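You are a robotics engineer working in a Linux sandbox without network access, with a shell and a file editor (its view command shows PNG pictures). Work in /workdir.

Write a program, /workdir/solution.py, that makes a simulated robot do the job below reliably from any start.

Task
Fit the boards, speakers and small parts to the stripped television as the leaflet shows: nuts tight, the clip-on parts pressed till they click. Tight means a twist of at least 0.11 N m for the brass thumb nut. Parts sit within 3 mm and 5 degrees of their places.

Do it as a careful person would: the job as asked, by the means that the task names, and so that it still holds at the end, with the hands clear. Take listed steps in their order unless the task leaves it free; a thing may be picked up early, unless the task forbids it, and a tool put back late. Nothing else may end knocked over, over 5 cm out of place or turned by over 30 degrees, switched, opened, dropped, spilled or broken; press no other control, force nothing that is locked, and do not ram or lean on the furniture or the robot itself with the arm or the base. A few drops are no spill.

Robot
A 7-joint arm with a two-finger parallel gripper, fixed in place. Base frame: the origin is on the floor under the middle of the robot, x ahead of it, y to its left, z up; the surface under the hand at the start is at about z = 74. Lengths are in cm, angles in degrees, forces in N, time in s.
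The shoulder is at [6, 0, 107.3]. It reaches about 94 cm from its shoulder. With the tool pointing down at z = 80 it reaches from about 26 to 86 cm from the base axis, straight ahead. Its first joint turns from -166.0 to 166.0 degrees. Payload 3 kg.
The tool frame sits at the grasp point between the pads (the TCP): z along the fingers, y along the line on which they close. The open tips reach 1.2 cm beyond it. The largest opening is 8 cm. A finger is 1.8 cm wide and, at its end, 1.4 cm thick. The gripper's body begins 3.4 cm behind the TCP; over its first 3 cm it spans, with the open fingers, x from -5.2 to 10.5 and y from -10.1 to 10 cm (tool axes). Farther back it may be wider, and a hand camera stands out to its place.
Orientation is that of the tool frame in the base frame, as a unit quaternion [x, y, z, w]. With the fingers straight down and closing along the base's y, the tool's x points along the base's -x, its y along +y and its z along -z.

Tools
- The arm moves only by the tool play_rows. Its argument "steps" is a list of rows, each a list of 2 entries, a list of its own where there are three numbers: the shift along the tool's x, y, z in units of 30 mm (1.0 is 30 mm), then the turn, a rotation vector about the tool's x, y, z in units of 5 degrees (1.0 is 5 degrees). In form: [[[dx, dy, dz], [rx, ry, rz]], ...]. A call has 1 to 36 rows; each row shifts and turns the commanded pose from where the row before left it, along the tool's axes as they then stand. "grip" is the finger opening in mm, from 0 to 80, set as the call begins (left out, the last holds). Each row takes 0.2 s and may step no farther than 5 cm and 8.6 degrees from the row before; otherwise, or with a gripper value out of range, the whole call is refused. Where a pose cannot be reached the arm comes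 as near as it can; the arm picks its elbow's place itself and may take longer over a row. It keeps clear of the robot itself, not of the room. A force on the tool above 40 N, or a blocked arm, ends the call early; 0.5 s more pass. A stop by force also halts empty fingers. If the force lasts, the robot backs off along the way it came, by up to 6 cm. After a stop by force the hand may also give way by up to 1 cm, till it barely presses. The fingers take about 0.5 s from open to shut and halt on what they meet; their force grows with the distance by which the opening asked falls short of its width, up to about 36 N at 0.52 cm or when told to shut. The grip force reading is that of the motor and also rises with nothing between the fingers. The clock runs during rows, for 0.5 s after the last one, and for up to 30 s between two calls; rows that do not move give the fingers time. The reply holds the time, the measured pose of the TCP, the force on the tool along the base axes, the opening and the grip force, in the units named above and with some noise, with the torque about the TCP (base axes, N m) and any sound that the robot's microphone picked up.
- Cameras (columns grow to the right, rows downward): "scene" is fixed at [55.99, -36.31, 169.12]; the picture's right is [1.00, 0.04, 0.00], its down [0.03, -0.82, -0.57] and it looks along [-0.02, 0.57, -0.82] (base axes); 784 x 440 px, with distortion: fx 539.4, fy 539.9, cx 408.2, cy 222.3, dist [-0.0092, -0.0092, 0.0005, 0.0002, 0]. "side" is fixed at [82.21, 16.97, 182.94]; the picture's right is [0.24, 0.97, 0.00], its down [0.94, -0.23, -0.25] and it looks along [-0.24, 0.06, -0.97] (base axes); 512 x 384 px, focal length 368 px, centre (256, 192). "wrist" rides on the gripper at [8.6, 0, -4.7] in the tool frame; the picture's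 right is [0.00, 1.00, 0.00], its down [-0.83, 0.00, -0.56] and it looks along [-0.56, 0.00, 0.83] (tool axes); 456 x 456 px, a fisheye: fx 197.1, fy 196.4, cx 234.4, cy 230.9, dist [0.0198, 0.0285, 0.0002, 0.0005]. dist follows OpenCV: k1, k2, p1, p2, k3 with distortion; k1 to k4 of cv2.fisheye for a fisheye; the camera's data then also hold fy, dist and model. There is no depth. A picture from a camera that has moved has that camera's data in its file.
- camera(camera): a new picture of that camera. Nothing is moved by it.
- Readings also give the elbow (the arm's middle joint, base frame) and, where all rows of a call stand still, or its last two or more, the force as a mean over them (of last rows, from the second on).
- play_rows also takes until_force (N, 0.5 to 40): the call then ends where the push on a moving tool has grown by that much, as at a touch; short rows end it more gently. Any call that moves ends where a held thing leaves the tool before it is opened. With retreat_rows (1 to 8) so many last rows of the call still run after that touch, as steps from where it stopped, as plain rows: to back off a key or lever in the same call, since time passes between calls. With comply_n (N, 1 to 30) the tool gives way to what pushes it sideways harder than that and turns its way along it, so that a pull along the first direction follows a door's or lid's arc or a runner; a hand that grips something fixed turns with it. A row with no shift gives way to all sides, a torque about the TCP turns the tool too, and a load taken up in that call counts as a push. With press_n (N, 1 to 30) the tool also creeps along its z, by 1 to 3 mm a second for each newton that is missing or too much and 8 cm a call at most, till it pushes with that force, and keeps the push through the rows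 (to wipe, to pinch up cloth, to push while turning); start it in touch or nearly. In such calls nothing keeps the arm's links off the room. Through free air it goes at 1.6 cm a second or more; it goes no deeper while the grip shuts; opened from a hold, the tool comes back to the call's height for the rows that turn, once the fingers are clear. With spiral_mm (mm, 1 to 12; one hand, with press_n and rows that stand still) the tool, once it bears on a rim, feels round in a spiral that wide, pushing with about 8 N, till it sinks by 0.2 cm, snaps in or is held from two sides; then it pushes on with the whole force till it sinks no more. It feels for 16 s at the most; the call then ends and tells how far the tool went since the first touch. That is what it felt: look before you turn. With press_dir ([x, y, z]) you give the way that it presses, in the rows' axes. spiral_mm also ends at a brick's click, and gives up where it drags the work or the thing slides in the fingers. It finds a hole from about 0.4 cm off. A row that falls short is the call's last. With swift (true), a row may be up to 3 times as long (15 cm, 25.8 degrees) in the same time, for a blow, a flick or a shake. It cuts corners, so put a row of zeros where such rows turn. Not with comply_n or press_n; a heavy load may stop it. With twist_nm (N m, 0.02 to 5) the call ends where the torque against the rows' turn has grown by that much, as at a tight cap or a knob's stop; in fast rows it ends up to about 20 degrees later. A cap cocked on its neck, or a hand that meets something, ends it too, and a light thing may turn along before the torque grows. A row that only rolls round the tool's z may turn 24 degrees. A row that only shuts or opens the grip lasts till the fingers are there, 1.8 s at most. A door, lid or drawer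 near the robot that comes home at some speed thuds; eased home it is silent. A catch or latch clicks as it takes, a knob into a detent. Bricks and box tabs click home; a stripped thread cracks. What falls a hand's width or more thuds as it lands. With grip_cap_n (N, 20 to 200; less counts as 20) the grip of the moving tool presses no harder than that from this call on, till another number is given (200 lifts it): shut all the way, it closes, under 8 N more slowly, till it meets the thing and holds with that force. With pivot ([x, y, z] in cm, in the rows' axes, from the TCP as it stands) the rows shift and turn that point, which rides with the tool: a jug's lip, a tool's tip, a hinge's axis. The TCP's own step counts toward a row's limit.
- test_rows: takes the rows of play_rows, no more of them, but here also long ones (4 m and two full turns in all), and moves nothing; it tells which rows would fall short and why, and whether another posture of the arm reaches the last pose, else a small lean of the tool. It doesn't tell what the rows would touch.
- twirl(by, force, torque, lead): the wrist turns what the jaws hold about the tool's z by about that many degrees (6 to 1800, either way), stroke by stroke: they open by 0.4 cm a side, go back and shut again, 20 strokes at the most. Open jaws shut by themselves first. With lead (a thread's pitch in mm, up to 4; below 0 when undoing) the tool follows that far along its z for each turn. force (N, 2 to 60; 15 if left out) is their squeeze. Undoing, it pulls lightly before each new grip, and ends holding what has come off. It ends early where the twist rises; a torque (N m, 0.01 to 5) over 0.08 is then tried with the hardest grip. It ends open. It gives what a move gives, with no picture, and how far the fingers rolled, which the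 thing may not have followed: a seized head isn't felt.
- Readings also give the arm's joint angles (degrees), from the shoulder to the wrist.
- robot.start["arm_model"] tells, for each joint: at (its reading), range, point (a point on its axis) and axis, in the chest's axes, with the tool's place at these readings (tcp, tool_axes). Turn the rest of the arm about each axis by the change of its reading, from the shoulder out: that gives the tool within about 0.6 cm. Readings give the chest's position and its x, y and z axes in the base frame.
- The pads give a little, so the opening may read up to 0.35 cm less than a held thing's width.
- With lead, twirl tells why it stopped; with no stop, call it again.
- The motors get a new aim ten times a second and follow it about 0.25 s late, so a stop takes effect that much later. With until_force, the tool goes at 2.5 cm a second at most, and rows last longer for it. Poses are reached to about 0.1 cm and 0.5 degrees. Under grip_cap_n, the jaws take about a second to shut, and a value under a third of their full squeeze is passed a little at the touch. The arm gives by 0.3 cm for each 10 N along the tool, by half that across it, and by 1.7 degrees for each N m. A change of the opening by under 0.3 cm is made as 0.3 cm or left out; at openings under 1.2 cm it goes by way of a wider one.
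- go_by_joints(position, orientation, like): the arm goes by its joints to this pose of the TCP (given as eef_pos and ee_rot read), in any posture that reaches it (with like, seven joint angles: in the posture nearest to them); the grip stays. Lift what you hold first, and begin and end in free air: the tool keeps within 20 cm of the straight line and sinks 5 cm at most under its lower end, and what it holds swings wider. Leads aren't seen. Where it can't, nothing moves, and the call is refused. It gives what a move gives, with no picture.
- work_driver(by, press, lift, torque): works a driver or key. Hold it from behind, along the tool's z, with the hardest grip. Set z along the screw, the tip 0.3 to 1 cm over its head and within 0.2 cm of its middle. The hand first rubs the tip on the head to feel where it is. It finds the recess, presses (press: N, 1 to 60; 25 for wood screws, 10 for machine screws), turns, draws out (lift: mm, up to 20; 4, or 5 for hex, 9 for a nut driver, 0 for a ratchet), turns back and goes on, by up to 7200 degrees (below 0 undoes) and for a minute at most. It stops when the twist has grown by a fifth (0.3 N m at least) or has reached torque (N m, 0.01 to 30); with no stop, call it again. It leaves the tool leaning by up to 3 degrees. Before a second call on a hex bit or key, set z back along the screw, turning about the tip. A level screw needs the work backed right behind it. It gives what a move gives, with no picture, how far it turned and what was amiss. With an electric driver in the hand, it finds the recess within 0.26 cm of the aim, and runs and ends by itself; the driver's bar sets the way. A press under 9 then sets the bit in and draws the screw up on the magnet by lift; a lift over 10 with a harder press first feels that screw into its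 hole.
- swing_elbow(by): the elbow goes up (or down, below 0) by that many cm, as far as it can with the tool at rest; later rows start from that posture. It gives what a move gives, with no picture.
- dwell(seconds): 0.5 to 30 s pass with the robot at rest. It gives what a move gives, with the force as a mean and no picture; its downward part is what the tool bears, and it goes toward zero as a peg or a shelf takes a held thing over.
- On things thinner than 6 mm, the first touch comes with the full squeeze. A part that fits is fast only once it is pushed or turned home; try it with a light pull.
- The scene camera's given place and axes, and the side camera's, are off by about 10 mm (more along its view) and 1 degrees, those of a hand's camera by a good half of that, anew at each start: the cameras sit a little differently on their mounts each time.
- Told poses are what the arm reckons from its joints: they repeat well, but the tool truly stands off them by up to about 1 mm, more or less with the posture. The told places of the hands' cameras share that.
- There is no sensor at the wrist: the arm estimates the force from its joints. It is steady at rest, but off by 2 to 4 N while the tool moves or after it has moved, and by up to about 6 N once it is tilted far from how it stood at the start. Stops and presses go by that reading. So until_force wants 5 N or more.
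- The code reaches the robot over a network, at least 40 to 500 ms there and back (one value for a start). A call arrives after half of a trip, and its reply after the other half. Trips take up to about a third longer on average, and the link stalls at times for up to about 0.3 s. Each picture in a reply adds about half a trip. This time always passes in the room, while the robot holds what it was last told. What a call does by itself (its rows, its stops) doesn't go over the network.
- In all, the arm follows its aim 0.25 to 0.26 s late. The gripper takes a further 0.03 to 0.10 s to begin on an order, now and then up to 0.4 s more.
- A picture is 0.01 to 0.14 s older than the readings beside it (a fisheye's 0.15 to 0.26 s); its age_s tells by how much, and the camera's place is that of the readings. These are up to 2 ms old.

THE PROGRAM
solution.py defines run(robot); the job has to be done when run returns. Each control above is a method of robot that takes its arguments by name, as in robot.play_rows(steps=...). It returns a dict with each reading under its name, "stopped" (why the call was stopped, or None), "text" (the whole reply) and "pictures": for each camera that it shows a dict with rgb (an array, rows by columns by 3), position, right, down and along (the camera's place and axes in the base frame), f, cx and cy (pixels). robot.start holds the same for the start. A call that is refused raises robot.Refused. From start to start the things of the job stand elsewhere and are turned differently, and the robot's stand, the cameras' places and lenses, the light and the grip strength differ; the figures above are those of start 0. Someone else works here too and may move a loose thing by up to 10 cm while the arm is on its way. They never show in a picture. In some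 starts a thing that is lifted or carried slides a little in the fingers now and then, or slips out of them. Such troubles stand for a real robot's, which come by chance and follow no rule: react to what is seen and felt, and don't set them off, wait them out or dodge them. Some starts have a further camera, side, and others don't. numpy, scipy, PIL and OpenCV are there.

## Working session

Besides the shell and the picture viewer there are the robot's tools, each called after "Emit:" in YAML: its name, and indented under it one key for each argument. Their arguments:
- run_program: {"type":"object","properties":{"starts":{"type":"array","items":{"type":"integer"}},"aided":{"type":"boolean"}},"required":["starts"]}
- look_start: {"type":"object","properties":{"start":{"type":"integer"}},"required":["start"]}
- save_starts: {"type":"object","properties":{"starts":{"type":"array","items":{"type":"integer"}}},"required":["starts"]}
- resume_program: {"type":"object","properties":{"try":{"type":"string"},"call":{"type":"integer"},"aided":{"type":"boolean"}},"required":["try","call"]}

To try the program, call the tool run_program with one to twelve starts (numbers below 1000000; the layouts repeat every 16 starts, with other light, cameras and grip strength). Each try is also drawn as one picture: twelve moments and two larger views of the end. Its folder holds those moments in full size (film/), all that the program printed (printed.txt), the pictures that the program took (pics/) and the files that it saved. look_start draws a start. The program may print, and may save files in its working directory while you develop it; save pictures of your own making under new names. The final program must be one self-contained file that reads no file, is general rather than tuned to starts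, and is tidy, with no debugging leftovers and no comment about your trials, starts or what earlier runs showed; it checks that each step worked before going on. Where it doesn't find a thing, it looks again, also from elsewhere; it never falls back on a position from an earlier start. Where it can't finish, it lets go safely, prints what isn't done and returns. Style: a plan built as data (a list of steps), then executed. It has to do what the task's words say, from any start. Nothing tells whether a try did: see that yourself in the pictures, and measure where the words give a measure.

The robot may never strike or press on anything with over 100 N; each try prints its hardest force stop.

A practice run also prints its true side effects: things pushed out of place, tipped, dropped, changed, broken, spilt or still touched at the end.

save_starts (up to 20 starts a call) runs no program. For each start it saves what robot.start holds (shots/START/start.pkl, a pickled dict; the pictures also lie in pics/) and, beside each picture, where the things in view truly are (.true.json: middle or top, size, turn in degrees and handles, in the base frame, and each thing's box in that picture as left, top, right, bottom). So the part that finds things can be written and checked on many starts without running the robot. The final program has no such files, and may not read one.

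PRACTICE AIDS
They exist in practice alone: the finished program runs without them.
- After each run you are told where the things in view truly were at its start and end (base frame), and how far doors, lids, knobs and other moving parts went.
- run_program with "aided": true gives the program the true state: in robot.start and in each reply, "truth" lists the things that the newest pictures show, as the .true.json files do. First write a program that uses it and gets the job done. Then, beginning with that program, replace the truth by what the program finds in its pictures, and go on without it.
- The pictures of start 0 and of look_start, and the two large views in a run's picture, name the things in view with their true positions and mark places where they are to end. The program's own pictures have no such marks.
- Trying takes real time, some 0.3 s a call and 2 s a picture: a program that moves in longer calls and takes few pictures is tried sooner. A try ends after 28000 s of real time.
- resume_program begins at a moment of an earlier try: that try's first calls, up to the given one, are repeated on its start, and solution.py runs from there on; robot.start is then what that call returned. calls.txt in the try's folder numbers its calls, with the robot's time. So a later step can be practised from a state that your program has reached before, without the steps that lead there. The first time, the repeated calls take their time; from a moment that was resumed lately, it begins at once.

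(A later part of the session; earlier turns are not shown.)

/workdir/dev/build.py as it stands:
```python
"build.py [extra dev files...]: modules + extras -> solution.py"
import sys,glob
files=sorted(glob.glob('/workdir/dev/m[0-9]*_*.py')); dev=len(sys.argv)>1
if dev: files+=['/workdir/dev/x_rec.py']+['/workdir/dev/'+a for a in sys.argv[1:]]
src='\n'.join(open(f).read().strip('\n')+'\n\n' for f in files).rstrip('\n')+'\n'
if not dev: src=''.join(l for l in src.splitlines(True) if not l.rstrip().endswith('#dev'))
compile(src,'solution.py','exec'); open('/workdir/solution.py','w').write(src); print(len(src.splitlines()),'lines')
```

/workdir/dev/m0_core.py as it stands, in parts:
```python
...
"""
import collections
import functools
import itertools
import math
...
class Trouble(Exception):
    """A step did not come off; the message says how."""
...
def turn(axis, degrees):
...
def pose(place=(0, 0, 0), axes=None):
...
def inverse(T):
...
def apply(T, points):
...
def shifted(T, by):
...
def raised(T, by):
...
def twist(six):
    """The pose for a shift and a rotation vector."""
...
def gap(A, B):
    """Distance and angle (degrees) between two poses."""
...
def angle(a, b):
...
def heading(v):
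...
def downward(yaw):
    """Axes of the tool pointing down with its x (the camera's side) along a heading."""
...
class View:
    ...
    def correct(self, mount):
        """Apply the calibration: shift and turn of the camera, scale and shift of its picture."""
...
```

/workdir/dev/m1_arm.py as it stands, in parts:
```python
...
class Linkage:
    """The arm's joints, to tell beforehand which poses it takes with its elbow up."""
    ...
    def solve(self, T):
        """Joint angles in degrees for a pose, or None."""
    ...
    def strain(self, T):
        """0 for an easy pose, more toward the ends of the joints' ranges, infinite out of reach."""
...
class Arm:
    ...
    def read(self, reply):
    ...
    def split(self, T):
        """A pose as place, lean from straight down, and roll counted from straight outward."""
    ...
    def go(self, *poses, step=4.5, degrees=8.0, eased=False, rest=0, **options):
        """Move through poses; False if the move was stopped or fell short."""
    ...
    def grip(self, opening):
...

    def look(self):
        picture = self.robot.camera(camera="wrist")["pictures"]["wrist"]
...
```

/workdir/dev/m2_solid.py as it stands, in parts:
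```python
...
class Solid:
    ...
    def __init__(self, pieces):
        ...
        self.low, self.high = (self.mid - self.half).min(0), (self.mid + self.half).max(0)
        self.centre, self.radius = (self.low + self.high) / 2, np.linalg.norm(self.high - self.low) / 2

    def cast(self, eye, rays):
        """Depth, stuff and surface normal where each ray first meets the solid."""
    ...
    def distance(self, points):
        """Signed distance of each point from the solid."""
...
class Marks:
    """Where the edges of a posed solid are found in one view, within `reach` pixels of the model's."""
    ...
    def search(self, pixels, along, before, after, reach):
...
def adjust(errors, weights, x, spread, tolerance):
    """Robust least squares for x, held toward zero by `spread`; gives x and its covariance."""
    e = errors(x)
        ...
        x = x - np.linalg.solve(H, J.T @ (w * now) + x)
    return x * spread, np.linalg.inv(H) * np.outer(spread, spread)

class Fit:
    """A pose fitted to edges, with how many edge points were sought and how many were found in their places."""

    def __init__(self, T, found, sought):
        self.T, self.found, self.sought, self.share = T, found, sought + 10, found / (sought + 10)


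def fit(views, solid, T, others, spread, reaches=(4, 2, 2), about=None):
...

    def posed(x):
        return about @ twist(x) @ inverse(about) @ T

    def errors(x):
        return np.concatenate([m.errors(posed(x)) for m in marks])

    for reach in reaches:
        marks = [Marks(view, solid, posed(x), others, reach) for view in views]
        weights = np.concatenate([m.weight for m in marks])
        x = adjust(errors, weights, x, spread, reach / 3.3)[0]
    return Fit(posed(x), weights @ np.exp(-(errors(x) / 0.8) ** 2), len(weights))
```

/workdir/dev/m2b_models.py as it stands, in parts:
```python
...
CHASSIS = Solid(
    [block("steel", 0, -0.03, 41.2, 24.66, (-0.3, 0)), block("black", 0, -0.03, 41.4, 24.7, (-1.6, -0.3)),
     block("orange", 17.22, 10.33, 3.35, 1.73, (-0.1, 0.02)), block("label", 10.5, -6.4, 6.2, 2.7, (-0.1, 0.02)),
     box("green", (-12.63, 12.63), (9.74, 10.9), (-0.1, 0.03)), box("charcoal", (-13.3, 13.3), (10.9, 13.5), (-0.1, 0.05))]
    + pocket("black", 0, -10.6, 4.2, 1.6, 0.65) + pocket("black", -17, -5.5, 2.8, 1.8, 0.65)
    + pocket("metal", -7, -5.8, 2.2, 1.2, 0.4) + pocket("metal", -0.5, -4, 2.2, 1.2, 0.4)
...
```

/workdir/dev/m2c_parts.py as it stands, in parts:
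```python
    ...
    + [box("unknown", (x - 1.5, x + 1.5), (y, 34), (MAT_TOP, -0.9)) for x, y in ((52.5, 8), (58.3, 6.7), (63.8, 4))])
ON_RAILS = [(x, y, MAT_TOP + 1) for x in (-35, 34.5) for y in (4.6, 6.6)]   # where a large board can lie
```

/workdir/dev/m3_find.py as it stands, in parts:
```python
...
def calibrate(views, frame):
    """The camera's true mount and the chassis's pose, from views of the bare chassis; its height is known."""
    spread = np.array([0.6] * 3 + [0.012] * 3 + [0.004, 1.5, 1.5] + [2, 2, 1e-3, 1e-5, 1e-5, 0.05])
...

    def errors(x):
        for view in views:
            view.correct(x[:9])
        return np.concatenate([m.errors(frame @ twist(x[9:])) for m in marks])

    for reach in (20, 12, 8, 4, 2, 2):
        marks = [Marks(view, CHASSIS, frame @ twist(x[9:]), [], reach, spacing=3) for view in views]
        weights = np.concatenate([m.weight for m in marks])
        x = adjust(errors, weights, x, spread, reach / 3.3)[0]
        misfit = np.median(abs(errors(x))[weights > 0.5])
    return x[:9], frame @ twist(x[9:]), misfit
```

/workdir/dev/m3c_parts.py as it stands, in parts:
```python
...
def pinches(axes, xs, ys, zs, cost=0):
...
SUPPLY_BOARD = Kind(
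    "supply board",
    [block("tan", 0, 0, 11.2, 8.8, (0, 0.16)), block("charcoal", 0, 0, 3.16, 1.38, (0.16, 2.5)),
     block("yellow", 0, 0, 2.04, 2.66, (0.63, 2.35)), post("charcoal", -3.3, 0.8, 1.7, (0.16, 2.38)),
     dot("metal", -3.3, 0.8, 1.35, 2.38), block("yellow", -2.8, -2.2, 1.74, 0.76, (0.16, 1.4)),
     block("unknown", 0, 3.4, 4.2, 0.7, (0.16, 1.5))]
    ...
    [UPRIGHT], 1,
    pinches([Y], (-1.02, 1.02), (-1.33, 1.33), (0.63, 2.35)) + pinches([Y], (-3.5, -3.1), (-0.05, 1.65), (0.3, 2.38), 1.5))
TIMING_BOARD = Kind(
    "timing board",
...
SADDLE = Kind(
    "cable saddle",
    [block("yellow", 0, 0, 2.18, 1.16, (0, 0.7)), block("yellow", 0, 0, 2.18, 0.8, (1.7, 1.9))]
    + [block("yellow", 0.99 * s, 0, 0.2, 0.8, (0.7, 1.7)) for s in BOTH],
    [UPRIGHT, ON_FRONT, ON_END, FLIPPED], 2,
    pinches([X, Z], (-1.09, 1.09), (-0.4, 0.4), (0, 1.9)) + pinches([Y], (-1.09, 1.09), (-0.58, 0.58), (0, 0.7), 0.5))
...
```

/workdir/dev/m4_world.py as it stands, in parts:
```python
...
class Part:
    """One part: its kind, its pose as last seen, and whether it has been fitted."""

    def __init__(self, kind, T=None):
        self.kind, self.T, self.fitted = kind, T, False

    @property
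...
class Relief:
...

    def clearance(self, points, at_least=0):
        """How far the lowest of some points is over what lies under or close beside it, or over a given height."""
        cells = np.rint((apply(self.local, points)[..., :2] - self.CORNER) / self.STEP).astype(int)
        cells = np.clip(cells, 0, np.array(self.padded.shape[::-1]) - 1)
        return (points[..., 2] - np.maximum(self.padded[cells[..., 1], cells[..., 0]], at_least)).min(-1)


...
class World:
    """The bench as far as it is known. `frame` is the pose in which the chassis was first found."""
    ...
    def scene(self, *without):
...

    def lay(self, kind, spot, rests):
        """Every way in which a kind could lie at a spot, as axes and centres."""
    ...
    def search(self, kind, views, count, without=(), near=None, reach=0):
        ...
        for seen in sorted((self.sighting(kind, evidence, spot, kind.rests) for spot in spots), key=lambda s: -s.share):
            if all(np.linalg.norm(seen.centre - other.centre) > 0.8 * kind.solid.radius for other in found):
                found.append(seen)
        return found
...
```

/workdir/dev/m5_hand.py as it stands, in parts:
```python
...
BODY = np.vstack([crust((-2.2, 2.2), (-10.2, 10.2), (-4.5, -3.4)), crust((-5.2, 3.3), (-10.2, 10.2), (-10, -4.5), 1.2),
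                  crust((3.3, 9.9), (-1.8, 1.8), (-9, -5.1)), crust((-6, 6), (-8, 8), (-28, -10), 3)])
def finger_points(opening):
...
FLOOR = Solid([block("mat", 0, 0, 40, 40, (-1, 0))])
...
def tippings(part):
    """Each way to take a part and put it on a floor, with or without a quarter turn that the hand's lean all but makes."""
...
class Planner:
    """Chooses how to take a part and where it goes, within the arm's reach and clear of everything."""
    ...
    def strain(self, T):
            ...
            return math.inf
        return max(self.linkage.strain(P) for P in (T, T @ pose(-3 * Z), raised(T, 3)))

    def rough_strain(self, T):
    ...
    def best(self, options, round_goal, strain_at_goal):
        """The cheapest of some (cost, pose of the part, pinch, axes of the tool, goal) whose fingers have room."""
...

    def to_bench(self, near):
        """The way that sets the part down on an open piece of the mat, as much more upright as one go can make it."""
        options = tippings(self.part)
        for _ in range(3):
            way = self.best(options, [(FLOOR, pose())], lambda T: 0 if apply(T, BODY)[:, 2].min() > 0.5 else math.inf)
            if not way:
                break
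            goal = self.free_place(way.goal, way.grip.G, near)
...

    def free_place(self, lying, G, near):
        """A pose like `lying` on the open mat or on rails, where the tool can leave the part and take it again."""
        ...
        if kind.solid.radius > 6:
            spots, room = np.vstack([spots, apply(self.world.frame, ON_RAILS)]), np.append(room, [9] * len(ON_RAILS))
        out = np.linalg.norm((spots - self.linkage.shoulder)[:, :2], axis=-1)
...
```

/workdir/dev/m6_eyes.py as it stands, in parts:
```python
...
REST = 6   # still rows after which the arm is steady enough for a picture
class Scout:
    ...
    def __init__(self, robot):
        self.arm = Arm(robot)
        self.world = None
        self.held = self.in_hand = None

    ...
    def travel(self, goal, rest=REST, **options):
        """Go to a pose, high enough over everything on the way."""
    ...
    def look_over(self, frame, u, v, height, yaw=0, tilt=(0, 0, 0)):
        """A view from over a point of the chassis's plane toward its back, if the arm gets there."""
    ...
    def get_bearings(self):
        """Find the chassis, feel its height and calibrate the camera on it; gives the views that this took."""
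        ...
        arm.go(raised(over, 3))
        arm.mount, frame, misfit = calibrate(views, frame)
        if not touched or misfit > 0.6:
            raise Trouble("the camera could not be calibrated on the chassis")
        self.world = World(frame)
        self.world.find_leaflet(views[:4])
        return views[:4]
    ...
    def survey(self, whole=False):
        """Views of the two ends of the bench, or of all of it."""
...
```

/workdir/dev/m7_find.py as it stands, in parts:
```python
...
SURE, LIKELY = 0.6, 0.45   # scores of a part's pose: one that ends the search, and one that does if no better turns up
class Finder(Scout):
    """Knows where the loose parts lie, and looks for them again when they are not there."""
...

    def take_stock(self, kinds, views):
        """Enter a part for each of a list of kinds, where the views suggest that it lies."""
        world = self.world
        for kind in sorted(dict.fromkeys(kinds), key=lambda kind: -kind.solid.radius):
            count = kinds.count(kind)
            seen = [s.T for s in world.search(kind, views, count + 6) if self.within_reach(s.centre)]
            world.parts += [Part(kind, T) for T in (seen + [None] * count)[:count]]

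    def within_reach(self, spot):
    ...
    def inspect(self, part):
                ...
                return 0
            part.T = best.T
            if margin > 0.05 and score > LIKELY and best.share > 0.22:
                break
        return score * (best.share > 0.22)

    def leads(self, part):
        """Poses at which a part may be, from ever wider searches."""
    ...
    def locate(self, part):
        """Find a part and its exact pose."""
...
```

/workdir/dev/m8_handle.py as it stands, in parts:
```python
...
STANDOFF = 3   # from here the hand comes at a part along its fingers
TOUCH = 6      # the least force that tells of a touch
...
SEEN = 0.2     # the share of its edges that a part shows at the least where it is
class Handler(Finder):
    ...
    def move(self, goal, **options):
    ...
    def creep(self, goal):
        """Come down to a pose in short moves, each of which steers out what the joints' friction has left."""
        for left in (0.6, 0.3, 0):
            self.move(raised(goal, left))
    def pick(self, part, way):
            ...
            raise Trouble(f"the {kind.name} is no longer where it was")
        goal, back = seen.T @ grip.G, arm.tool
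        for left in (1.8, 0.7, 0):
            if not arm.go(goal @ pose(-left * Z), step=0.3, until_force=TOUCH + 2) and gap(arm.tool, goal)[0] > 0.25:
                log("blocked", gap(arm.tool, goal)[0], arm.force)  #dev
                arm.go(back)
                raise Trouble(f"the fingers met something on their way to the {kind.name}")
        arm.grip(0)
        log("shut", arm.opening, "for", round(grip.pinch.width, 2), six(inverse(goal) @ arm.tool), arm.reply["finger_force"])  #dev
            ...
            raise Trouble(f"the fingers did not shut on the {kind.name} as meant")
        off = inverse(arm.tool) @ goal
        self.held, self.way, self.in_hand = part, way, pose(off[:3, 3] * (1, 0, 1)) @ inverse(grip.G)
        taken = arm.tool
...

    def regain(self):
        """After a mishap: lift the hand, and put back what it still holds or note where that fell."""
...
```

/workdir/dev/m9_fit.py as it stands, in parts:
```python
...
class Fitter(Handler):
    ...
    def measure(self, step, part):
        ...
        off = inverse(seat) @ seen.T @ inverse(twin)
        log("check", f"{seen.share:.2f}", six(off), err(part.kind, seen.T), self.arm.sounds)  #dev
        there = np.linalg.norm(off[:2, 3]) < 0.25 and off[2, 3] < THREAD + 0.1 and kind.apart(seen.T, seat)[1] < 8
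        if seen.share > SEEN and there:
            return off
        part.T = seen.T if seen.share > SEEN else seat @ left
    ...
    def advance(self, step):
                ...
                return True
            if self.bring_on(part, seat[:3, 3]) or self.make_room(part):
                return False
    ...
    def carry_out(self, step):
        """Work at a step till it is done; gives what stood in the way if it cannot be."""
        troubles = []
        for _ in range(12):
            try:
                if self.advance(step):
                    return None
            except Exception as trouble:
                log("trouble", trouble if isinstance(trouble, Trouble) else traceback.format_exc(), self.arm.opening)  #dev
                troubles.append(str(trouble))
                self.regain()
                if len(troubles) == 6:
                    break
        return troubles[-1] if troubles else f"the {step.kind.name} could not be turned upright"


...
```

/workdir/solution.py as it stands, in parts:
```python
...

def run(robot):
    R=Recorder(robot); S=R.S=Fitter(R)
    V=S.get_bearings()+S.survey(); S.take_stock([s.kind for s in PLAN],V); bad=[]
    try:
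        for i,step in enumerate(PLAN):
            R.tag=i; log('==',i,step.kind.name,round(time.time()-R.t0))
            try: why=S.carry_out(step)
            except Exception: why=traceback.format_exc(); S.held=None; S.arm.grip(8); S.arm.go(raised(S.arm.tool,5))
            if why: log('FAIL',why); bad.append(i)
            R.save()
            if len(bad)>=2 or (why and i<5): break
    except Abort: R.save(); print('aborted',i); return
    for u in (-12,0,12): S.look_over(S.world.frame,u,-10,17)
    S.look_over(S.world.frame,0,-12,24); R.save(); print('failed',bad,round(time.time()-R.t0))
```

```bash
cd /workdir/dev; mkdir -p bak && cp m*.py bak/ && python - <<'E'
import re
def sub(f,a,b):
    s=open(f).read(); assert s.count(a)==1,(f,a,s.count(a)); open(f,'w').write(s.replace(a,b))
# Fit with trace
sub('m2_solid.py','''    """A pose fitted to edges, with how many edge points were sought and how many were found in their places."""

    def __init__(self, T, found, sought):
        self.T, self.found, self.sought, self.share = T, found, sought + 10, found / (sought + 10)
''','''    """A pose fitted to edges: how many edge points were sought, and how many were found in their places.

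    `share` counts each edge by its strength, `trace` counts faint ones in full.
    """

    def __init__(self, T, weights, errors):
        hits = np.exp(-(errors / 0.8) ** 2)
        self.T, self.found, self.sought = T, weights @ hits, len(weights) + 10
        self.share, self.trace = self.found / self.sought, np.minimum(4 * weights, 1) @ hits / self.sought
''')
sub('m2_solid.py','return Fit(posed(x), weights @ np.exp(-(errors(x) / 0.8) ** 2), len(weights))','return Fit(posed(x), weights, errors(x))')
# calibration from several guesses
sub('m3_find.py','''    """The camera's true mount and the chassis's pose, from views of the bare chassis; its height is known."""''','''    """The camera's true mount and the fit of the chassis, from views of the bare chassis; its height is known."""''')
sub('m3_find.py','''    def errors(x):
        for view in views:
            view.correct(x[:9])
        return np.concatenate([m.errors(frame @ twist(x[9:])) for m in marks])

    for reach in (20, 12, 8, 4, 2, 2):
        marks = [Marks(view, CHASSIS, frame @ twist(x[9:]), [], reach, spacing=3) for view in views]
        weights = np.concatenate([m.weight for m in marks])
        x = adjust(errors, weights, x, spread, reach / 3.3)[0]
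        misfit = np.median(abs(errors(x))[weights > 0.5])
    return x[:9], frame @ twist(x[9:]), misfit
''','''    def posed(x):
        for view in views:
            view.correct(x[:9])
        return frame @ twist(x[9:])

    def errors(x):
        T = posed(x)
        return np.concatenate([m.errors(T) for m in marks])

    for reach in (20, 12, 8, 4, 2, 2):
        T = posed(x)
        marks = [Marks(view, CHASSIS, T, [], reach, spacing=3) for view in views]
        weights = np.concatenate([m.weight for m in marks])
        x = adjust(errors, weights, x, spread, reach / 3.3)
    return x[:9], Fit(posed(x), weights, errors(x))
''')
sub('m2_solid.py','''held toward zero by `spread`; gives x and its covariance."""''','''held toward zero by `spread`."""''')
sub('m2_solid.py','return x * spread, np.linalg.inv(H) * np.outer(spread, spread)','return x * spread')
sub('m2_solid.py','x = adjust(errors, weights, x, spread, reach / 3.3)[0]','x = adjust(errors, weights, x, spread, reach / 3.3)')
sub('m6_eyes.py','''        arm.mount, frame, misfit = calibrate(views, frame)
        if not touched or misfit > 0.6:
            raise Trouble("the camera could not be calibrated on the chassis")
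        self.world = World(frame)
''','''        trials = [calibrate(views, frame @ pose(back * Y)) for back in (0, -1.2, 1.2, 2.4)]
        mount, seen = max(trials, key=lambda trial: trial[1].share)
        log("calibrated", [round(t[1].share, 2) for t in trials], (seen.T[:3, 3] - frame[:3, 3]).round(2), mount[:3])  #dev
        if not touched or seen.share < 0.3:
            raise Trouble("the camera could not be calibrated on the chassis")
        arm.mount, self.world = mount, World(seen.T)
        for view in views:
            view.correct(mount)
''')
# posture
sub('m1_arm.py','''    def look(self):''','''    def untwist(self, height):
        """If the upper arm has rolled far round, rise to a height and take the usual posture there."""
        if abs(self.reply["joint angles"][2]) > 65:
            high = raised(self.tool, max(height - self.tool[2, 3], 0))
            joints = self.linkage.solve(high)
            if joints is not None and self.go(high, eased=True):
                with contextlib.suppress(self.robot.Refused):
                    self.read(self.robot.go_by_joints(
                        position=self.reply["eef_pos"], orientation=self.reply["ee_rot"], like=joints.tolist()))
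            log("untwist", joints, self.reply["joint angles"], self.reply["stopped"])  #dev

    def look(self):''')
sub('m0_core.py','import collections\n','import collections\nimport contextlib\n')
sub('m6_eyes.py','''        for _ in range(3):
            start = arm.tool
''','''        for _ in range(3):
            arm.untwist(frame[2, 3] + 18)
            start = arm.tool
''')
# relief cells
sub('m4_world.py','''    def clearance(self, points, at_least=0):
        """How far the lowest of some points is over what lies under or close beside it, or over a given height."""
        cells = np.rint((apply(self.local, points)[..., :2] - self.CORNER) / self.STEP).astype(int)
        cells = np.clip(cells, 0, np.array(self.padded.shape[::-1]) - 1)
        return (points[..., 2] - np.maximum(self.padded[cells[..., 1], cells[..., 0]], at_least)).min(-1)
''','''    def cells(self, points):
        cells = np.rint((apply(self.local, points)[..., :2] - self.CORNER) / self.STEP).astype(int)
        cells = np.clip(cells, 0, np.array(self.padded.shape[::-1]) - 1)
        return cells[..., 1], cells[..., 0]

    def clearance(self, points, at_least=0):
        """How far the lowest of some points is over what lies under or close beside it, or over a given height."""
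        return (points[..., 2] - np.maximum(self.padded[self.cells(points)], at_least)).min(-1)
''')
sub('m4_world.py','''    """One part: its kind, its pose as last seen, and whether it has been fitted."""

    def __init__(self, kind, T=None):
        self.kind, self.T, self.fitted = kind, T, False
''','''    """One part: its kind, its pose as last seen, whether it has been fitted, and the tool's poses that failed on it."""

    def __init__(self, kind, T=None):
        self.kind, self.T, self.fitted, self.failures = kind, T, False, []
''')
sub('m4_world.py','''    def lay(self, kind, spot, rests):''','''    def vacant(self, spot, *without):
        """Whether a loose part could have its middle at a spot: not in another part, nor among the leads on their tray."""
        x, y, _ = apply(inverse(self.frame), spot)
        others = self.scene(*without)[len(self.fixed):]
        return (x < TRAY[0] or y < TRAY[1]) and all(s.distance(apply(inverse(T), [spot]))[0] > 0.15 for s, T in others)

    def lay(self, kind, spot, rests):''')
sub('m4_world.py','''            if all(np.linalg.norm(seen.centre - other.centre) > 0.8 * kind.solid.radius for other in found):
                found.append(seen)''','''            apart = all(np.linalg.norm(seen.centre - other.centre) > 0.8 * kind.solid.radius for other in found)
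            if apart and self.vacant(seen.centre, *without):
                found.append(seen)''')
sub('m2b_models.py' if 'ON_RAILS' in open('m2b_models.py').read() else 'm2c_parts.py','ON_RAILS = [','TRAY = 50.5, 2.5   # beyond this corner lie the leads, which stay where they are\nON_RAILS = [')
# planner: failures, drag
sub('m5_hand.py','''        return max(self.linkage.strain(P) for P in (T, T @ pose(-3 * Z), raised(T, 3)))
''','''        failed = sum(distance < 2 and degrees < 20 for distance, degrees in (gap(T, P) for P in self.part.failures))
        return max(self.linkage.strain(P) for P in (T, T @ pose(-3 * Z), raised(T, 3))) + 3 * failed
''')
sub('m5_hand.py','''    def to_bench(self, near):
        """The way that sets the part down on an open piece of the mat, as much more upright as one go can make it."""
        options = tippings(self.part)
        for _ in range(3):
            way = self.best(options, [(FLOOR, pose())], lambda T: 0 if apply(T, BODY)[:, 2].min() > 0.5 else math.inf)
''','''    def to_floor(self, options):
        return self.best(options, [(FLOOR, pose())], lambda T: 0 if apply(T, BODY)[:, 2].min() > 0.5 else math.inf)

    def to_bench(self, near):
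        """The way that sets the part down on an open piece of the mat, as much more upright as one go can make it."""
        options = tippings(self.part)
        for _ in range(3):
            way = self.to_floor(options)
''')
sub('m5_hand.py','''    def free_place(self, lying, G, near):''','''    def to_drag(self):
        """Where the shut fingers bear on the part's top, and by how much they slide it to where it can be taken."""
        part, relief, shoulder = self.part, self.relief, self.linkage.shoulder
        skin, tips = apply(part.T, part.kind.skin), finger_points(0)
        top, outward = skin[skin[:, 2] > skin[:, 2].max() - 0.25].mean(0), heading(part.centre - shoulder)
        room = distance_transform_edt((relief.heights > 0) & (relief.heights < skin[:, 2].min() + 0.3)) * relief.STEP
        tools = []
        for lean, roll in itertools.product((0, 15, 28, 40), range(90, 361, 45)):
            axes = turn(turn(Z, outward) @ Y, -lean) @ downward(outward + roll)
            heights = tips @ axes[2]
            tools.append((lean / 40, pose(top - axes @ tips[heights < heights.min() + 0.05].mean(0), axes)))

        def drawback(shift):
            end = part.centre + shift
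            return max(np.linalg.norm((end - shoulder)[:2]) - 62, 0) / 3 - min(room[relief.cells(end)], 8)

        def effort(T, way):
            clear = relief.clearance(apply(T, tips) + way).min() > 0.1
            return max(self.strain(shifted(T, shift)) for shift in way[::4, 0]) if clear else math.inf

        shifts = [turn(Z, yaw) @ X * length for yaw in range(0, 360, 15) for length in (4, 8, 12)]
        fallback = None
        for shift in sorted(shifts, key=drawback)[:40]:
            way = np.linspace(0, 1, 13)[:, None, None] * shift
            swept = skin + way[1:]
            if room[relief.cells(part.centre + shift)] and (relief.heights[relief.cells(swept)] < swept[..., 2] + 0.3).all():
                cost, T = min(((cost + effort(T, way), T) for cost, T in tools), key=lambda pair: pair[0])
                if cost < math.inf and self.to_floor(tippings(Part(part.kind, shifted(part.T, shift)))):
                    return T, shift
                fallback = fallback or cost < math.inf and (T, shift)
        return fallback

    def free_place(self, lying, G, near):''')
sub('m8_handle.py','''    def regain(self):''','''    def drag(self, part):
        """Slide a part that cannot be taken to where it can; whether there was a way to."""
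        arm, plan = self.arm, Planner(self.world, self.arm.linkage, part).to_drag()
        if plan:
            start, shift = plan
            self.travel(raised(start, 1.5), rest=2, grip=0)
            self.move(raised(start, -0.8), step=0.15, until_force=TOUCH)
            log("drag", (self.world.frame[:3, :3].T @ shift).round(1), round(angle(start[:3, 2], -Z)), round(arm.tool[2, 3] - start[2, 3], 2), said(arm))  #dev
            touch = arm.tool
            self.move(shifted(touch, shift), step=0.5, press_n=TOUCH + 2, press_dir=(-touch[2, :3]).tolist())
            log("dragged", (arm.tool[:3, 3] - touch[:3, 3] - shift).round(1), said(arm))  #dev
            part.T = shifted(part.T, (arm.tool - touch)[:3, 3] * (1, 1, 0))
            self.move(raised(arm.tool, STANDOFF))
        return bool(plan)

    def regain(self):''')
sub('m8_handle.py','''        goal, back = seen.T @ grip.G, arm.tool
''','''        goal, back = seen.T @ grip.G, arm.tool
        part.failures.append(goal)
''')
sub('m8_handle.py','''        off = inverse(arm.tool) @ goal
''','''        part.failures.pop()
        off = inverse(arm.tool) @ goal
''')
sub('m9_fit.py','''            if self.bring_on(part, seat[:3, 3]) or self.make_room(part):''','''            if self.bring_on(part, seat[:3, 3]) or self.make_room(part) or self.drag(part):''')
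sub('m9_fit.py','''        if seen.share > SEEN and there:
            return off''','''        if max(seen.share, 0.65 * seen.trace) > SEEN and there:
            return off''')
sub('m9_fit.py','''log("check", f"{seen.share:.2f}",''','''log("check", f"{seen.share:.2f}/{seen.trace:.2f}",''')
sub('m3c_parts.py','''    pinches([Y], (-1.02, 1.02), (-1.33, 1.33), (0.63, 2.35)) + pinches([Y], (-3.5, -3.1), (-0.05, 1.65), (0.3, 2.38), 1.5))''','''    pinches([Y], (-1.02, 1.02), (-1.33, 1.33), (0.63, 2.35)) + pinches([Y], (-3.5, -3.1), (-0.05, 1.65), (0.3, 2.38), 1.5)
    + pinches([X], (-4.15, 1.58), (0.3, 1), (0.3, 2.38), 1.5))''')
E
cat > c_d.py <<'E'
exec(open('/workdir/dev/t.py').read())
np.set_printoptions(precision=2,suppress=True)
for run,n,kind in (('020_start0',728,SADDLE),('020_start5',762,SADDLE),('020_start5',545,SUPPLY_BOARD)):
    R=Run(run); W=R.world(n); L=Linkage(pickle.load(open(f"/workdir/shots/{int(run.split('start')[1])%16}/start.pkl",'rb'))); tool=R.view(n).tool
    p=min([p for p in W.parts if p.kind is kind and not p.fitted and p.T is not None],key=lambda p:np.linalg.norm(p.centre-tool[:3,3]))
    P=Planner(W,L,p); t=time.time(); w=P.to_bench(W.frame[:3,3]); print(run,kind.name,w and (w.cost,w.grip.G[:3,3],angle((w.start@w.grip.G)[:3,2],-Z)),round(time.time()-t))
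    d=P.to_drag(); print('  drag',d and (W.frame[:3,:3].T@d[1],angle(d[0][:3,2],-Z),P.strain(d[0])),round(time.time()-t))
    if d: p.T=shifted(p.T,d[1]); w=Planner(W,L,p).to_bench(W.frame[:3,3]); print('  then',w and (w.cost,angle((w.start@w.grip.G)[:3,2],-Z)))
E
export OMP_NUM_THREADS=1 OPENBLAS_NUM_THREADS=1; python c_d.py
```

```text
020_start0 cable saddle None 1
  drag (array([  5.97, -10.41,   0.  ]), 28.00000000021553, np.float64(0.5706049000859309)) 2
  then (np.float64(1.8865819392044212), 24.483293671427777)
020_start5 cable saddle None 4
  drag (array([  3.13, -11.58,   0.  ]), 0.00011459347208369784, 0.0) 5
  then (np.float64(2.997816672064668), 0.7882610149270994)
020_start5 supply board (np.float64(2.4143615858353566), array([-1.29,  0.71,  3.  ]), 8.91164699540929) 1
  drag (array([-10.39,  -6.01,   0.  ]), 15.000000000427692, np.float64(0.003265983043668076)) 2
  then (np.float64(2.6834383852209944), 17.527102518631587)
```

```bash
cd /workdir/dev; python - <<'E'
def sub(f,a,b):
    s=open(f).read(); assert s.count(a)==1,(f,a,s.count(a)); open(f,'w').write(s.replace(a,b))
sub('m5_hand.py','''                if cost < math.inf and self.to_floor(tippings(Part(part.kind, shifted(part.T, shift)))):
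                    return T, shift
                fallback = fallback or cost < math.inf and (T, shift)
        return fallback
''','''                if cost < math.inf:
                    if self.to_floor(tippings(Part(part.kind, shifted(part.T, shift)))):
                        return T, shift
                    fallback = fallback or (T, shift)
        return fallback
''')
sub('m8_handle.py','''        part.failures.append(goal)
        for left''','''        for left''')
sub('m8_handle.py','''        part.failures.pop()
''','')
sub('m8_handle.py','''                arm.go(back)
                raise Trouble(f"the fingers met''','''                arm.go(back)
                part.failures.append(goal)
                raise Trouble(f"the fingers met''')
sub('m8_handle.py','''            arm.go(back)
            raise Trouble(f"the fingers did not''','''            arm.go(back)
            part.failures.append(goal)
            raise Trouble(f"the fingers did not''')
sub('m7_find.py','''    def take_stock(self, kinds, views):
        """Enter a part for each of a list of kinds, where the views suggest that it lies."""
        world = self.world
        for kind in sorted(dict.fromkeys(kinds), key=lambda kind: -kind.solid.radius):
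            count = kinds.count(kind)
            seen = [s.T for s in world.search(kind, views, count + 6) if self.within_reach(s.centre)]
            world.parts += [Part(kind, T) for T in (seen + [None] * count)[:count]]
''','''    def enter(self, kinds, views):
        """Enter a part for each of a list of kinds, the bulkiest first, where the views suggest that it lies."""
        world = self.world
        for kind in sorted(dict.fromkeys(kinds), key=lambda kind: -kind.solid.bulk):
            count = kinds.count(kind)
            seen = [s.T for s in world.search(kind, views, count + 6) if self.within_reach(s.centre)]
            world.parts += [Part(kind, T) for T in (seen + [None] * count)[:count]]

    def take_stock(self, kinds, views):
        """Find out where the parts lie. The larger ones could be in the hand's way, so each gets a close look."""
        self.enter([kind for kind in kinds if kind.solid.bulk > 8], views)
        for part in self.world.parts:
            with contextlib.suppress(Trouble):
                self.locate(part)
        self.enter([kind for kind in kinds if kind.solid.bulk <= 8], views)
''')
sub('m2_solid.py','''        self.centre, self.radius = (self.low + self.high) / 2, np.linalg.norm(self.high - self.low) / 2
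''','''        self.centre, self.radius = (self.low + self.high) / 2, np.linalg.norm(self.high - self.low) / 2
        self.bulk = np.prod(self.high - self.low)
''')
E
cat > c_st.py <<'E'
exec(open('/workdir/dev/t.py').read())
from multiprocessing import Pool
np.set_printoptions(precision=1,suppress=True)
for k in ALLK: k.aspects
def one(name):
    R=Run(name); ns=sorted(R.P); first=[n for n in ns if R.P[n]['state']][0]; V=[R.view(n) for n in ns if n>=first and R.P[n]['tag']=='']; V=V[:4]+V[-4:]
    F=Finder.__new__(Finder); F.world=W=World(R.D['TV']); W.fixed.append((LEAFLET.solid,R.D['leaf'])); F.within_reach=lambda p: np.linalg.norm(p[:2]-(6,0))<95
    F.enter([s.kind for s in PLAN],V); out=[]; Fi=inverse(W.frame); tr=truths(V)
    for p in W.parts:
        if p.T is None: out.append(p.kind.name+' none'); continue
        ts=[t for t in tr if kind_of(t['name']) is p.kind]
        if p.kind is SOCKET_PLATE: e=np.linalg.norm((apply(Fi,p.centre)-(41.6,-12,0))[:2])
        elif p.kind in (SADDLE,KEY_BLOCK): continue
        else: e=min([np.linalg.norm(p.centre-t['centre']) for t in ts]+[99])
        if e>1: out.append(f"{p.kind.name} {apply(Fi,p.centre)} e{e:.1f}")
    return f"{name} "+' | '.join(out)
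if __name__=='__main__':
    with Pool(2) as p:
        for r in p.imap(one,[d.split('/')[-1] for d in sorted(glob.glob('/workdir/runs/020*')+glob.glob('/workdir/runs/019*')) if not d.endswith('020_start9')]): print(r,flush=True)
E
export OMP_NUM_THREADS=1 OPENBLAS_NUM_THREADS=1; time python c_st.py
```

```text
019_start0 nylon spacer [-34.8   9.5  -1.6] e31.8
019_start10 thumb nut [-26.2 -22.5  -1.5] e12.6
019_start14 
019_start2 
019_start4 
019_start5 
019_start6 nylon spacer [-38.8   7.6  -2. ] e34.7
019_start8 tin shield [-19.8  26.5  -1.7] e28.2 | speaker [ 41.7 -12.6   0.4] e13.2 | socket plate [ 34.4 -22.1  -0.4] e12.4
020_start0 
020_start10 thumb nut [-26.7 -22.7  -1.8] e13.0 | nylon spacer [47.7  2.7 -1.7] e36.6
020_start14 
020_start2 
020_start3 
020_start4 nylon spacer [-35.9  10.4  -1.6] e36.4
020_start5 
020_start6 
020_start8 speaker [ 41.  -11.5   0. ] e13.7 | socket plate [ 33.3 -22.4  -0.2] e13.3
real	3m12.968s
user	5m48.260s
sys	0m5.950s
```

```bash
cd /workdir/dev; grep -c "def enter" m7_find.py; python - <<'E'
def sub(f,a,b):
    s=open(f).read(); assert s.count(a)==1,(f,a,s.count(a)); open(f,'w').write(s.replace(a,b))
sub('m4_world.py','''    def vacant(self, spot, *without):
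        """Whether a loose part could have its middle at a spot: not in another part, nor among the leads on their tray."""
        x, y, _ = apply(inverse(self.frame), spot)
        others = self.scene(*without)[len(self.fixed):]
        return (x < TRAY[0] or y < TRAY[1]) and all(s.distance(apply(inverse(T), [spot]))[0] > 0.15 for s, T in others)
''','''    def vacant(self, kind, spot):
        """Whether a kind could have its middle at a spot: not in or under a much bulkier part, nor among the leads."""
        x, y, _ = apply(inverse(self.frame), spot)
        column = spot + np.arange(0, 3, 0.3)[:, None] * Z
        larger = [p for p in self.parts if p.T is not None and p.kind.solid.bulk > 2 * kind.solid.bulk]
        covered = any(p.kind.solid.distance(apply(inverse(p.T), column)).min() < 0.1 for p in larger)
        return not covered and (x < TRAY[0] or y < TRAY[1])
''')
sub('m4_world.py','self.vacant(seen.centre, *without)','self.vacant(kind, seen.centre)')
sub('m7_find.py','''            part.T = best.T
            if margin''','''            part.T = best.T
            if not self.world.vacant(part.kind, part.centre):
                return min(score, LIKELY + 0.01) * (score > 0.9)
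            if margin''')
sub('m7_find.py','''        for part in self.world.parts:
            with contextlib.suppress(Trouble):
                self.locate(part)
''','''        for again, part in itertools.product((False, True), self.world.parts):
            if part.T is None or not again:
                with contextlib.suppress(Trouble):
                    self.locate(part)
''')
sub('m7_find.py','''                return min(score, LIKELY + 0.01) * (score > 0.9)
''','''                return score / 2
''')
sub('m9_fit.py','''        """Work at a step till it is done; gives what stood in the way if it cannot be."""
        troubles = []
        for _ in range(12):
            try:
                if self.advance(step):
                    return None
            except Exception as trouble:
                log("trouble", trouble if isinstance(trouble, Trouble) else traceback.format_exc(), self.arm.opening)  #dev
                troubles.append(str(trouble))
                self.regain()
                if len(troubles) == 6:
                    break
        return troubles[-1] if troubles else f"the {step.kind.name} could not be turned upright"
''','''        """Work at a step till it is done, beginning afresh after a mishap."""
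        troubles = []
        for _ in range(16):
            try:
                if self.advance(step):
                    return
            except Exception as trouble:
                log("trouble", trouble if isinstance(trouble, Trouble) else traceback.format_exc(), self.arm.opening)  #dev
                troubles.append(str(trouble))
                self.regain()
                if len(troubles) == 8:
                    break
        raise Trouble(troubles[-1] if troubles else f"the {step.kind.name} could not be turned upright")

    def prepare(self, kinds):
        """Learn where the chassis and the parts are, looking a second time if the first does not tell."""
        try:
            views = self.get_bearings()
        except Trouble:
            self.arm.mount = np.zeros(9)
            self.arm.go(raised(self.arm.tool, max(self.home[2, 3] - self.arm.tool[2, 3], 0)), self.home, rest=REST, grip=80)
            views = self.get_bearings()
        self.take_stock(kinds, views + self.survey())

    def withdraw(self):
        """Put down what the hand holds, and take the hand up and away from the work."""
        if self.held:
            self.regain()
        if self.world:
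            self.look_over(self.world.frame, 0, -14, 26)
''')
sub('m6_eyes.py','''        self.world = None
''','''        self.home, self.world = self.arm.tool, None
''')
open('m9_fit.py','a').write('''

def run(robot):
    robot = Recorder(robot)  #dev
    fitter, left = Fitter(robot), list(PLAN)
    robot.S = fitter  #dev
    try:
        fitter.prepare([step.kind for step in PLAN])
        while left:
            robot.tag = len(PLAN) - len(left); robot.save(); log("==", robot.tag, left[0].kind.name, round(time.time() - robot.t0))  #dev
            fitter.carry_out(left[0])
            left.pop(0)
        print("All parts are fitted.")
    except Exception as trouble:
        log("FAIL", trouble if isinstance(trouble, Trouble) else traceback.format_exc())  #dev
        print(f"Stopped: {trouble}. Not fitted: {', '.join(step.kind.name for step in left)}.")
    try:
        fitter.withdraw()
    except Exception as trouble:
        print(f"The hand could not be taken clear: {trouble}.")
    robot.save()  #dev
''')
open('e15.py','w').write('')
open('e16.py','w').write('''def run(robot):
    R=Recorder(robot); S=R.S=Fitter(R)
    V=S.get_bearings()+S.survey(); S.enter([s.kind for s in PLAN],V); W=S.world; F=inverse(W.frame); R.tag=0
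    def far(kind): return max((p for p in W.parts if p.kind is kind and p.T is not None),key=lambda p:np.linalg.norm((p.centre-S.arm.shoulder)[:2]))
    try:
        if np.linalg.norm((W.frame[:3,3]-S.arm.shoulder)[:2])<57:
            for p in sorted((p for p in W.parts if p.T is not None),key=lambda p:np.linalg.norm((p.centre-S.arm.shoulder)[:2]))[:4]:
                S.locate(p); log('joints',S.arm.reply['joint angles'])
        for kind in (SADDLE,SUPPLY_BOARD,INLET):
            p=far(kind); S.locate(p); a=apply(F,p.centre); ok=S.drag(p); b=apply(F,p.centre); S.locate(p); log('RESULT',kind.name,ok,a,b,apply(F,p.centre))
    except Exception: log(traceback.format_exc())
    R.save()
''')
E
grep -n "BUGS\|Abort" x_rec.py; python build.py e16.py; python -c "import ast;ast.parse(open('/workdir/solution.py').read())"
```

```text
1
24:class Abort(BaseException): pass
25:BUGS=[]
29:        BUGS.append(1)
30:        if len(BUGS)==3: raise Abort
2135 lines
```

Emit:
run_program:
  starts: [0,5,9]
  aided: true

```text
start 0: the program ran to its end; ended at 248 s after 95 calls; force stops 0; side effects: none; picture: runs/021_start0/film.png
truly, at the start (base frame, cm): nylon spacer middle [36.7, 24.8, 74.6], turned 81.0 degrees; nylon spacer middle [33.1, 31.8, 75.4], turned -127.0 degrees; nylon spacer middle [41.6, 22.8, 75.4], turned -68.0 degrees; nylon spacer middle [32.1, 34.9, 75.4], turned 172.0 degrees; green main board middle [85.7, 17.1, 76.8], turned -87.0 degrees; blue timing board middle [27.7, 60.2, 76.3], turned -45.0 degrees; brass thumb nut middle [37.1, 33.1, 75.5], turned -71.0 degrees; brass thumb nut middle [46.8, 22.2, 75.5], turned 22.0 degrees; brass thumb nut middle [51.2, 10.2, 74.7], turned 68.0 degrees; brass thumb nut middle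 [51.6, 18.5, 75.5], turned 4.0 degrees; black heat sink middle [84.3, -5.6, 75.3], turned 11.0 degrees; brown supply board middle [37.5, 67.2, 77.1], turned -32.0 degrees; tin shield middle [37.5, 51.0, 75.8], turned 32.0 degrees; small speaker middle [29.1, 48.1, 76.0], turned -45.0 degrees; small speaker middle [59.5, -0.8, 75.3], turned 144.0 degrees; white mains inlet middle [23.3, 57.8, 75.7], turned 179.0 degrees
truly, at the end (base frame, cm): nylon spacer middle [36.7, 24.8, 74.6], turned 81.0 degrees; nylon spacer middle [33.1, 31.8, 75.4], turned -127.0 degrees; nylon spacer middle [41.6, 22.8, 75.4], turned -68.0 degrees; nylon spacer middle [32.1, 34.9, 75.4], turned 172.0 degrees; green main board middle [85.7, 17.1, 76.8], turned -87.0 degrees; blue timing board middle [27.7, 60.2, 76.3], turned -45.0 degrees; brass thumb nut middle [37.1, 33.1, 75.5], turned -71.0 degrees; brass thumb nut middle [46.8, 22.2, 75.5], turned 22.0 degrees; brass thumb nut middle [51.2, 10.2, 74.7], turned 68.0 degrees; brass thumb nut middle [51.6, 18.5, 75.5], turned 4.0 degrees; black heat sink middle [84.3, -5.6, 75.3], turned 11.0 degrees; brown supply board middle [32.0, 70.2, 76.2], turned -31.0 degrees; tin shield middle [37.5, 51.0, 75.8], turned 32.0 degrees; small speaker middle [29.1, 48.1, 76.0], turned -45.0 degrees; small speaker middle [59.5, -0.8, 75.3], turned 144.0 degrees; white mains inlet middle [19.8, 62.5, 75.1], turned -138.0 degrees

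start 5: the program ran to its end; ended at 223 s after 83 calls; force stops 1, the hardest at 40 N; side effects: none; picture: runs/021_start5/film.png
truly, at the start (base frame, cm): nylon spacer middle [26.9, 35.0, 74.6], turned -123.0 degrees; nylon spacer middle [23.2, 37.2, 74.6], turned 134.0 degrees; nylon spacer middle [40.0, 23.9, 75.4], turned -113.0 degrees; nylon spacer middle [25.7, 43.3, 75.4], turned 75.0 degrees; green main board middle [85.6, 14.1, 76.4], turned -67.0 degrees; blue timing board middle [20.6, 67.3, 76.3], turned -45.0 degrees; brass thumb nut middle [39.2, 30.2, 75.5], turned -177.0 degrees; brass thumb nut middle [31.7, 30.2, 74.7], turned -112.0 degrees; brass thumb nut middle [52.0, 14.4, 75.5], turned -2.0 degrees; brass thumb nut middle [36.7, 27.5, 75.5], turned -159.0 degrees; black heat sink middle [69.4, 22.8, 75.6], turned 50.0 degrees; brown supply board middle [27.2, 77.5, 76.4], turned -3.0 degrees; tin shield middle [32.7, 62.3, 75.8], turned -170.0 degrees; small speaker middle [22.0, 55.2, 76.0], turned -45.0 degrees; small speaker middle [60.5, 4.3, 76.0], turned -120.0 degrees; white mains inlet middle [19.2, 63.3, 75.7], turned 133.0 degrees
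truly, at the end (base frame, cm): nylon spacer middle [26.9, 35.0, 74.6], turned -123.0 degrees; nylon spacer middle [23.2, 37.2, 74.6], turned 134.0 degrees; nylon spacer middle [40.0, 23.9, 75.4], turned -112.0 degrees; nylon spacer middle [25.7, 43.3, 75.4], turned 76.0 degrees; green main board middle [85.6, 14.1, 76.4], turned -67.0 degrees; blue timing board middle [20.6, 67.3, 76.3], turned -45.0 degrees; brass thumb nut middle [39.2, 30.2, 75.5], turned -177.0 degrees; brass thumb nut middle [31.7, 30.2, 74.7], turned -112.0 degrees; brass thumb nut middle [52.0, 14.4, 75.5], turned -2.0 degrees; brass thumb nut middle [36.7, 27.5, 75.5], turned -158.0 degrees; black heat sink middle [69.4, 22.8, 75.6], turned 50.0 degrees; brown supply board middle [17.2, 80.8, 75.7], turned 2.0 degrees; tin shield middle [32.7, 62.3, 75.8], turned -170.0 degrees; small speaker middle [22.0, 55.2, 76.0], turned -45.0 degrees; small speaker middle [60.5, 4.3, 76.0], turned -120.0 degrees; white mains inlet middle [18.5, 63.4, 75.7], turned 133.0 degrees

start 9: the program ran to its end; ended at 316 s after 130 calls; force stops 1, the hardest at 40 N; side effects: none; picture: runs/021_start9/film.png
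truly, at the start (base frame, cm): nylon spacer middle [29.5, 32.2, 75.4], turned 21.0 degrees; nylon spacer middle [39.0, 18.1, 75.4], turned 128.0 degrees; nylon spacer middle [40.7, 21.0, 75.4], turned 111.0 degrees; nylon spacer middle [31.4, 25.5, 75.4], turned -117.0 degrees; green main board middle [82.2, 21.4, 76.4], turned -1.0 degrees; blue timing board middle [17.1, 63.8, 76.3], turned -45.0 degrees; brass thumb nut middle [36.7, 26.1, 75.5], turned 30.0 degrees; brass thumb nut middle [41.4, 15.2, 75.5], turned 68.0 degrees; brass thumb nut middle [25.5, 31.0, 75.5], turned 110.0 degrees; brass thumb nut middle [51.3, 12.0, 75.5], turned -73.0 degrees; black heat sink middle [69.9, 11.9, 75.6], turned -82.0 degrees; brown supply board middle [24.0, 71.2, 76.8], turned 136.0 degrees; tin shield middle [24.2, 56.0, 75.8], turned -45.0 degrees; small speaker middle [18.4, 51.7, 76.0], turned -45.0 degrees; small speaker middle [81.1, 5.9, 76.0], turned 133.0 degrees; white mains inlet middle [28.8, 60.3, 75.7], turned 142.0 degrees
truly, at the end (base frame, cm): nylon spacer middle [29.5, 32.2, 75.4], turned 21.0 degrees; nylon spacer middle [39.0, 18.1, 75.4], turned 128.0 degrees; nylon spacer middle [40.7, 21.0, 75.4], turned 111.0 degrees; nylon spacer middle [31.4, 25.5, 75.4], turned -117.0 degrees; green main board middle [82.2, 21.4, 76.4], turned -1.0 degrees; blue timing board middle [17.1, 63.8, 76.3], turned -45.0 degrees; brass thumb nut middle [36.7, 26.1, 75.5], turned 30.0 degrees; brass thumb nut middle [41.4, 15.2, 75.5], turned 68.0 degrees; brass thumb nut middle [25.5, 31.0, 75.5], turned 110.0 degrees; brass thumb nut middle [51.3, 12.0, 75.5], turned -73.0 degrees; black heat sink middle [69.9, 12.0, 75.6], turned -82.0 degrees; brown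 supply board middle [17.1, 73.7, 75.9], turned 124.0 degrees; tin shield middle [24.2, 56.0, 75.8], turned -45.0 degrees; small speaker middle [18.4, 51.7, 76.0], turned -45.0 degrees; small speaker middle [81.1, 5.9, 76.0], turned 133.0 degrees; white mains inlet middle [29.5, 60.0, 75.7], turned 142.0 degrees
```

```bash
cd /workdir/dev; python lg.py '021*' -1 99 . | cut -c1-230
```

```text
# 021_start0
27 46 calibrated [np.float64(0.53), np.float64(0.53), np.float64(0.53), np.float64(0.53)] [.27 .3 -.] [-.25 -.19 .14]
41 113 identify cable saddle .95/0.41/0.34 t81
43 122 drag [2.8 -2.8 .] 28 -.04 F[0 0 .] w0.0 stop 14
44 125 dragged [-.1 0 -1.] F[0 -1. 1.] w0.0
51 139 identify cable saddle 1.02/0.48/0.41 t92
51 139 RESULT cable saddle True [46.51 1.6 -1.74] [49.25 -1.28 -1.74] [47.21 1.07 -1.81]
57 154 identify supply board 1.10/0.55/0.33 t9/9 e[-.1 .1 .]
59 162 drag [-7.7 -2.1 .] 0 .1 F[0 -2. 3.] w0.0 stop 13
60 166 dragged [.1 0 -1.] F[1. -2. 6.] w0.0
67 177 identify supply board .60/0.20/0.18 t13/8 e[0 .1 -.2]
69 183 identify supply board 1.08/0.49/0.29 t8/8 e[0 .1 .]
69 183 RESULT supply board True [-38.03 8.64 .68] [-45.71 6.6 .68] [-44.06 6.94 -.2]
75 197 identify mains inlet 1.30/0.58/0.09 t89/90 e[0 .2 .1]
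77 208 drag [-11.6 -3.1 .] 0 .01 F[0 -1. 3.] w0.0 stop 14
78 214 dragged [0 .1 -1.7] F[2. 1. 2.] w0.0
85 225 identify mains inlet -.63/0.01/0.02 t96/180 e[-8. -1.3 -2.]
95 247 identify mains inlet 1.24/0.60/0.22 t179/180 e[0 .1 .1]
95 247 RESULT mains inlet True [-41.45 -7.93 -.69] [-53.09 -10.99 -.69] [-47.21 -7.09 -1.23]
# 021_start5
27 44 calibrated [np.float64(0.53), np.float64(0.52), np.float64(0.53), np.float64(0.53)] [.16 1.27 -.] [.21 .34 .03]
41 115 identify cable saddle 1.18/0.60/0.41 t90
43 125 drag [2. -3.5 .] 0 .09 F[1. 0 2.] w0.0 stop 13
44 127 dragged [.1 0 -.7] F[2. 2. 1.] w0.0
51 141 identify cable saddle .78/0.25/0.08 t10
51 141 RESULT cable saddle True [23.79 10.08 -.96] [25.85 6.65 -.96] [25.02 8.83 -.68]
57 156 identify supply board 1.08/0.47/0.27 t8/8 e[0 0 .]
59 165 drag [-10.4 -6. .] 15 .1 F[0 0 1.] w0.0 stop 13
60 170 dragged [.1 .1 -.9] F[2. -2. 9.] w0.0
67 184 identify supply board 1.07/0.43/0.34 t3/3 e[0 0 -.1]
67 184 RESULT supply board True [-42.58 8.66 -.] [-52.96 2.8 -.] [-51.98 3.95 -.79]
73 196 identify mains inlet 1.15/0.48/0.09 t89/90 e[0 0 .1]
75 210 drag [-8.5 -8.5 .] 0 .02 F[0 1. 2.] w0.0 stop 13
76 212 dragged [9.9 .1 -.] F[1. 1. .] w0.01 stop 6: the force on the tool passed its limit at 40 N (the readings are from after the stop); the commanded pose is now the measured one
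83 223 identify mains inlet 1.47/0.67/0.17 t89/90 e[0 0 .]
83 223 RESULT mains inlet True [-38.22 -7.03 -.65] [-39.75 -8.48 -.65] [-38.78 -7.47 -.68]
# 021_start9
27 43 calibrated [np.float64(0.41), np.float64(0.36), np.float64(0.49), np.float64(0.49)] [1.66 1.69 -.] [-.02 .37 1.47]
41 108 identify nylon spacer 1.38/0.64/0.60 t0/0 e[.1 -.1 .]
41 108 joints [-9.4, 11.6, 42.6, 163.6, -46.1, 11.0, -146.9]
47 120 identify thumb nut 1.00/0.42/0.24 t0/0 e[.1 .1 .]
47 120 joints [52.5, 9.8, 4.2, 161.2, -6.7, 8.9, 65.4]
53 132 identify nylon spacer 1.35/0.68/0.54 t0/0 e[.1 0 .1]
53 132 joints [-18.8, 16.4, 37.8, 156.0, -43.0, 15.0, -148.8]
59 144 identify thumb nut .95/0.40/0.25 t0/0 e[.1 -.1 .]
59 144 joints [29.4, 11.7, -4.9, 157.7, 5.0, 10.6, 56.6]
65 159 identify cable saddle 1.19/0.63/0.48 t90
67 169 drag [-2. 3.5 -.] 0 .13 F[-1. -2. 2.] w0.0 stop 13
68 172 dragged [.1 .1 -.2] F[-1. -1. 7.] w0.0
75 183 identify cable saddle .26/0.11/0.02 t168
85 204 identify cable saddle 1.30/0.67/0.65 t100
85 204 RESULT cable saddle True [34.83 -17.27 -1.05] [32.76 -13.67 -1.05] [34.53 -16.11 -1.05]
91 222 identify supply board 1.06/0.47/0.25 t8/8 e[.1 0 .]
93 231 drag [-10.4 -6. .] 0 .18 F[1. -1. -2.] w0.0 stop 11
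94 236 dragged [.1 0 -2.3] F[4. -1. 6.] w0.0
101 250 identify supply board .42/0.12/0.07 t6/6 e[.1 -.1 -.4]
111 271 identify supply board 1.14/0.49/0.30 t5/6 e[.1 0 .1]
111 271 RESULT supply board True [-40.37 6.96 .35] [-50.69 .97 .35] [-47.04 3.86 -.52]
118 285 identify mains inlet 1.42/0.67/0.12 t90/90 e[.1 0 .1]
120 293 drag [3.9 1. .] 0 .02 F[0 -2. -.] w0.0 stop 14
121 295 dragged [-1.9 1.1 -.] F[1. -1. .] w0.0 stop 6: the force on the tool passed its limit at 40 N (the readings are from after the stop); the commanded pose is now the measured one
128 309 identify mains inlet 1.40/0.63/0.00 t90/90 e[.1 0 .1]
130 316 identify mains inlet 1.37/0.62/0.09 t90/90 e[.1 0 .1]
130 316 RESULT mains inlet True [-29.31 2.67 -.65] [-27.56 3.1 -.65] [-28.54 2.96 -.68]
```

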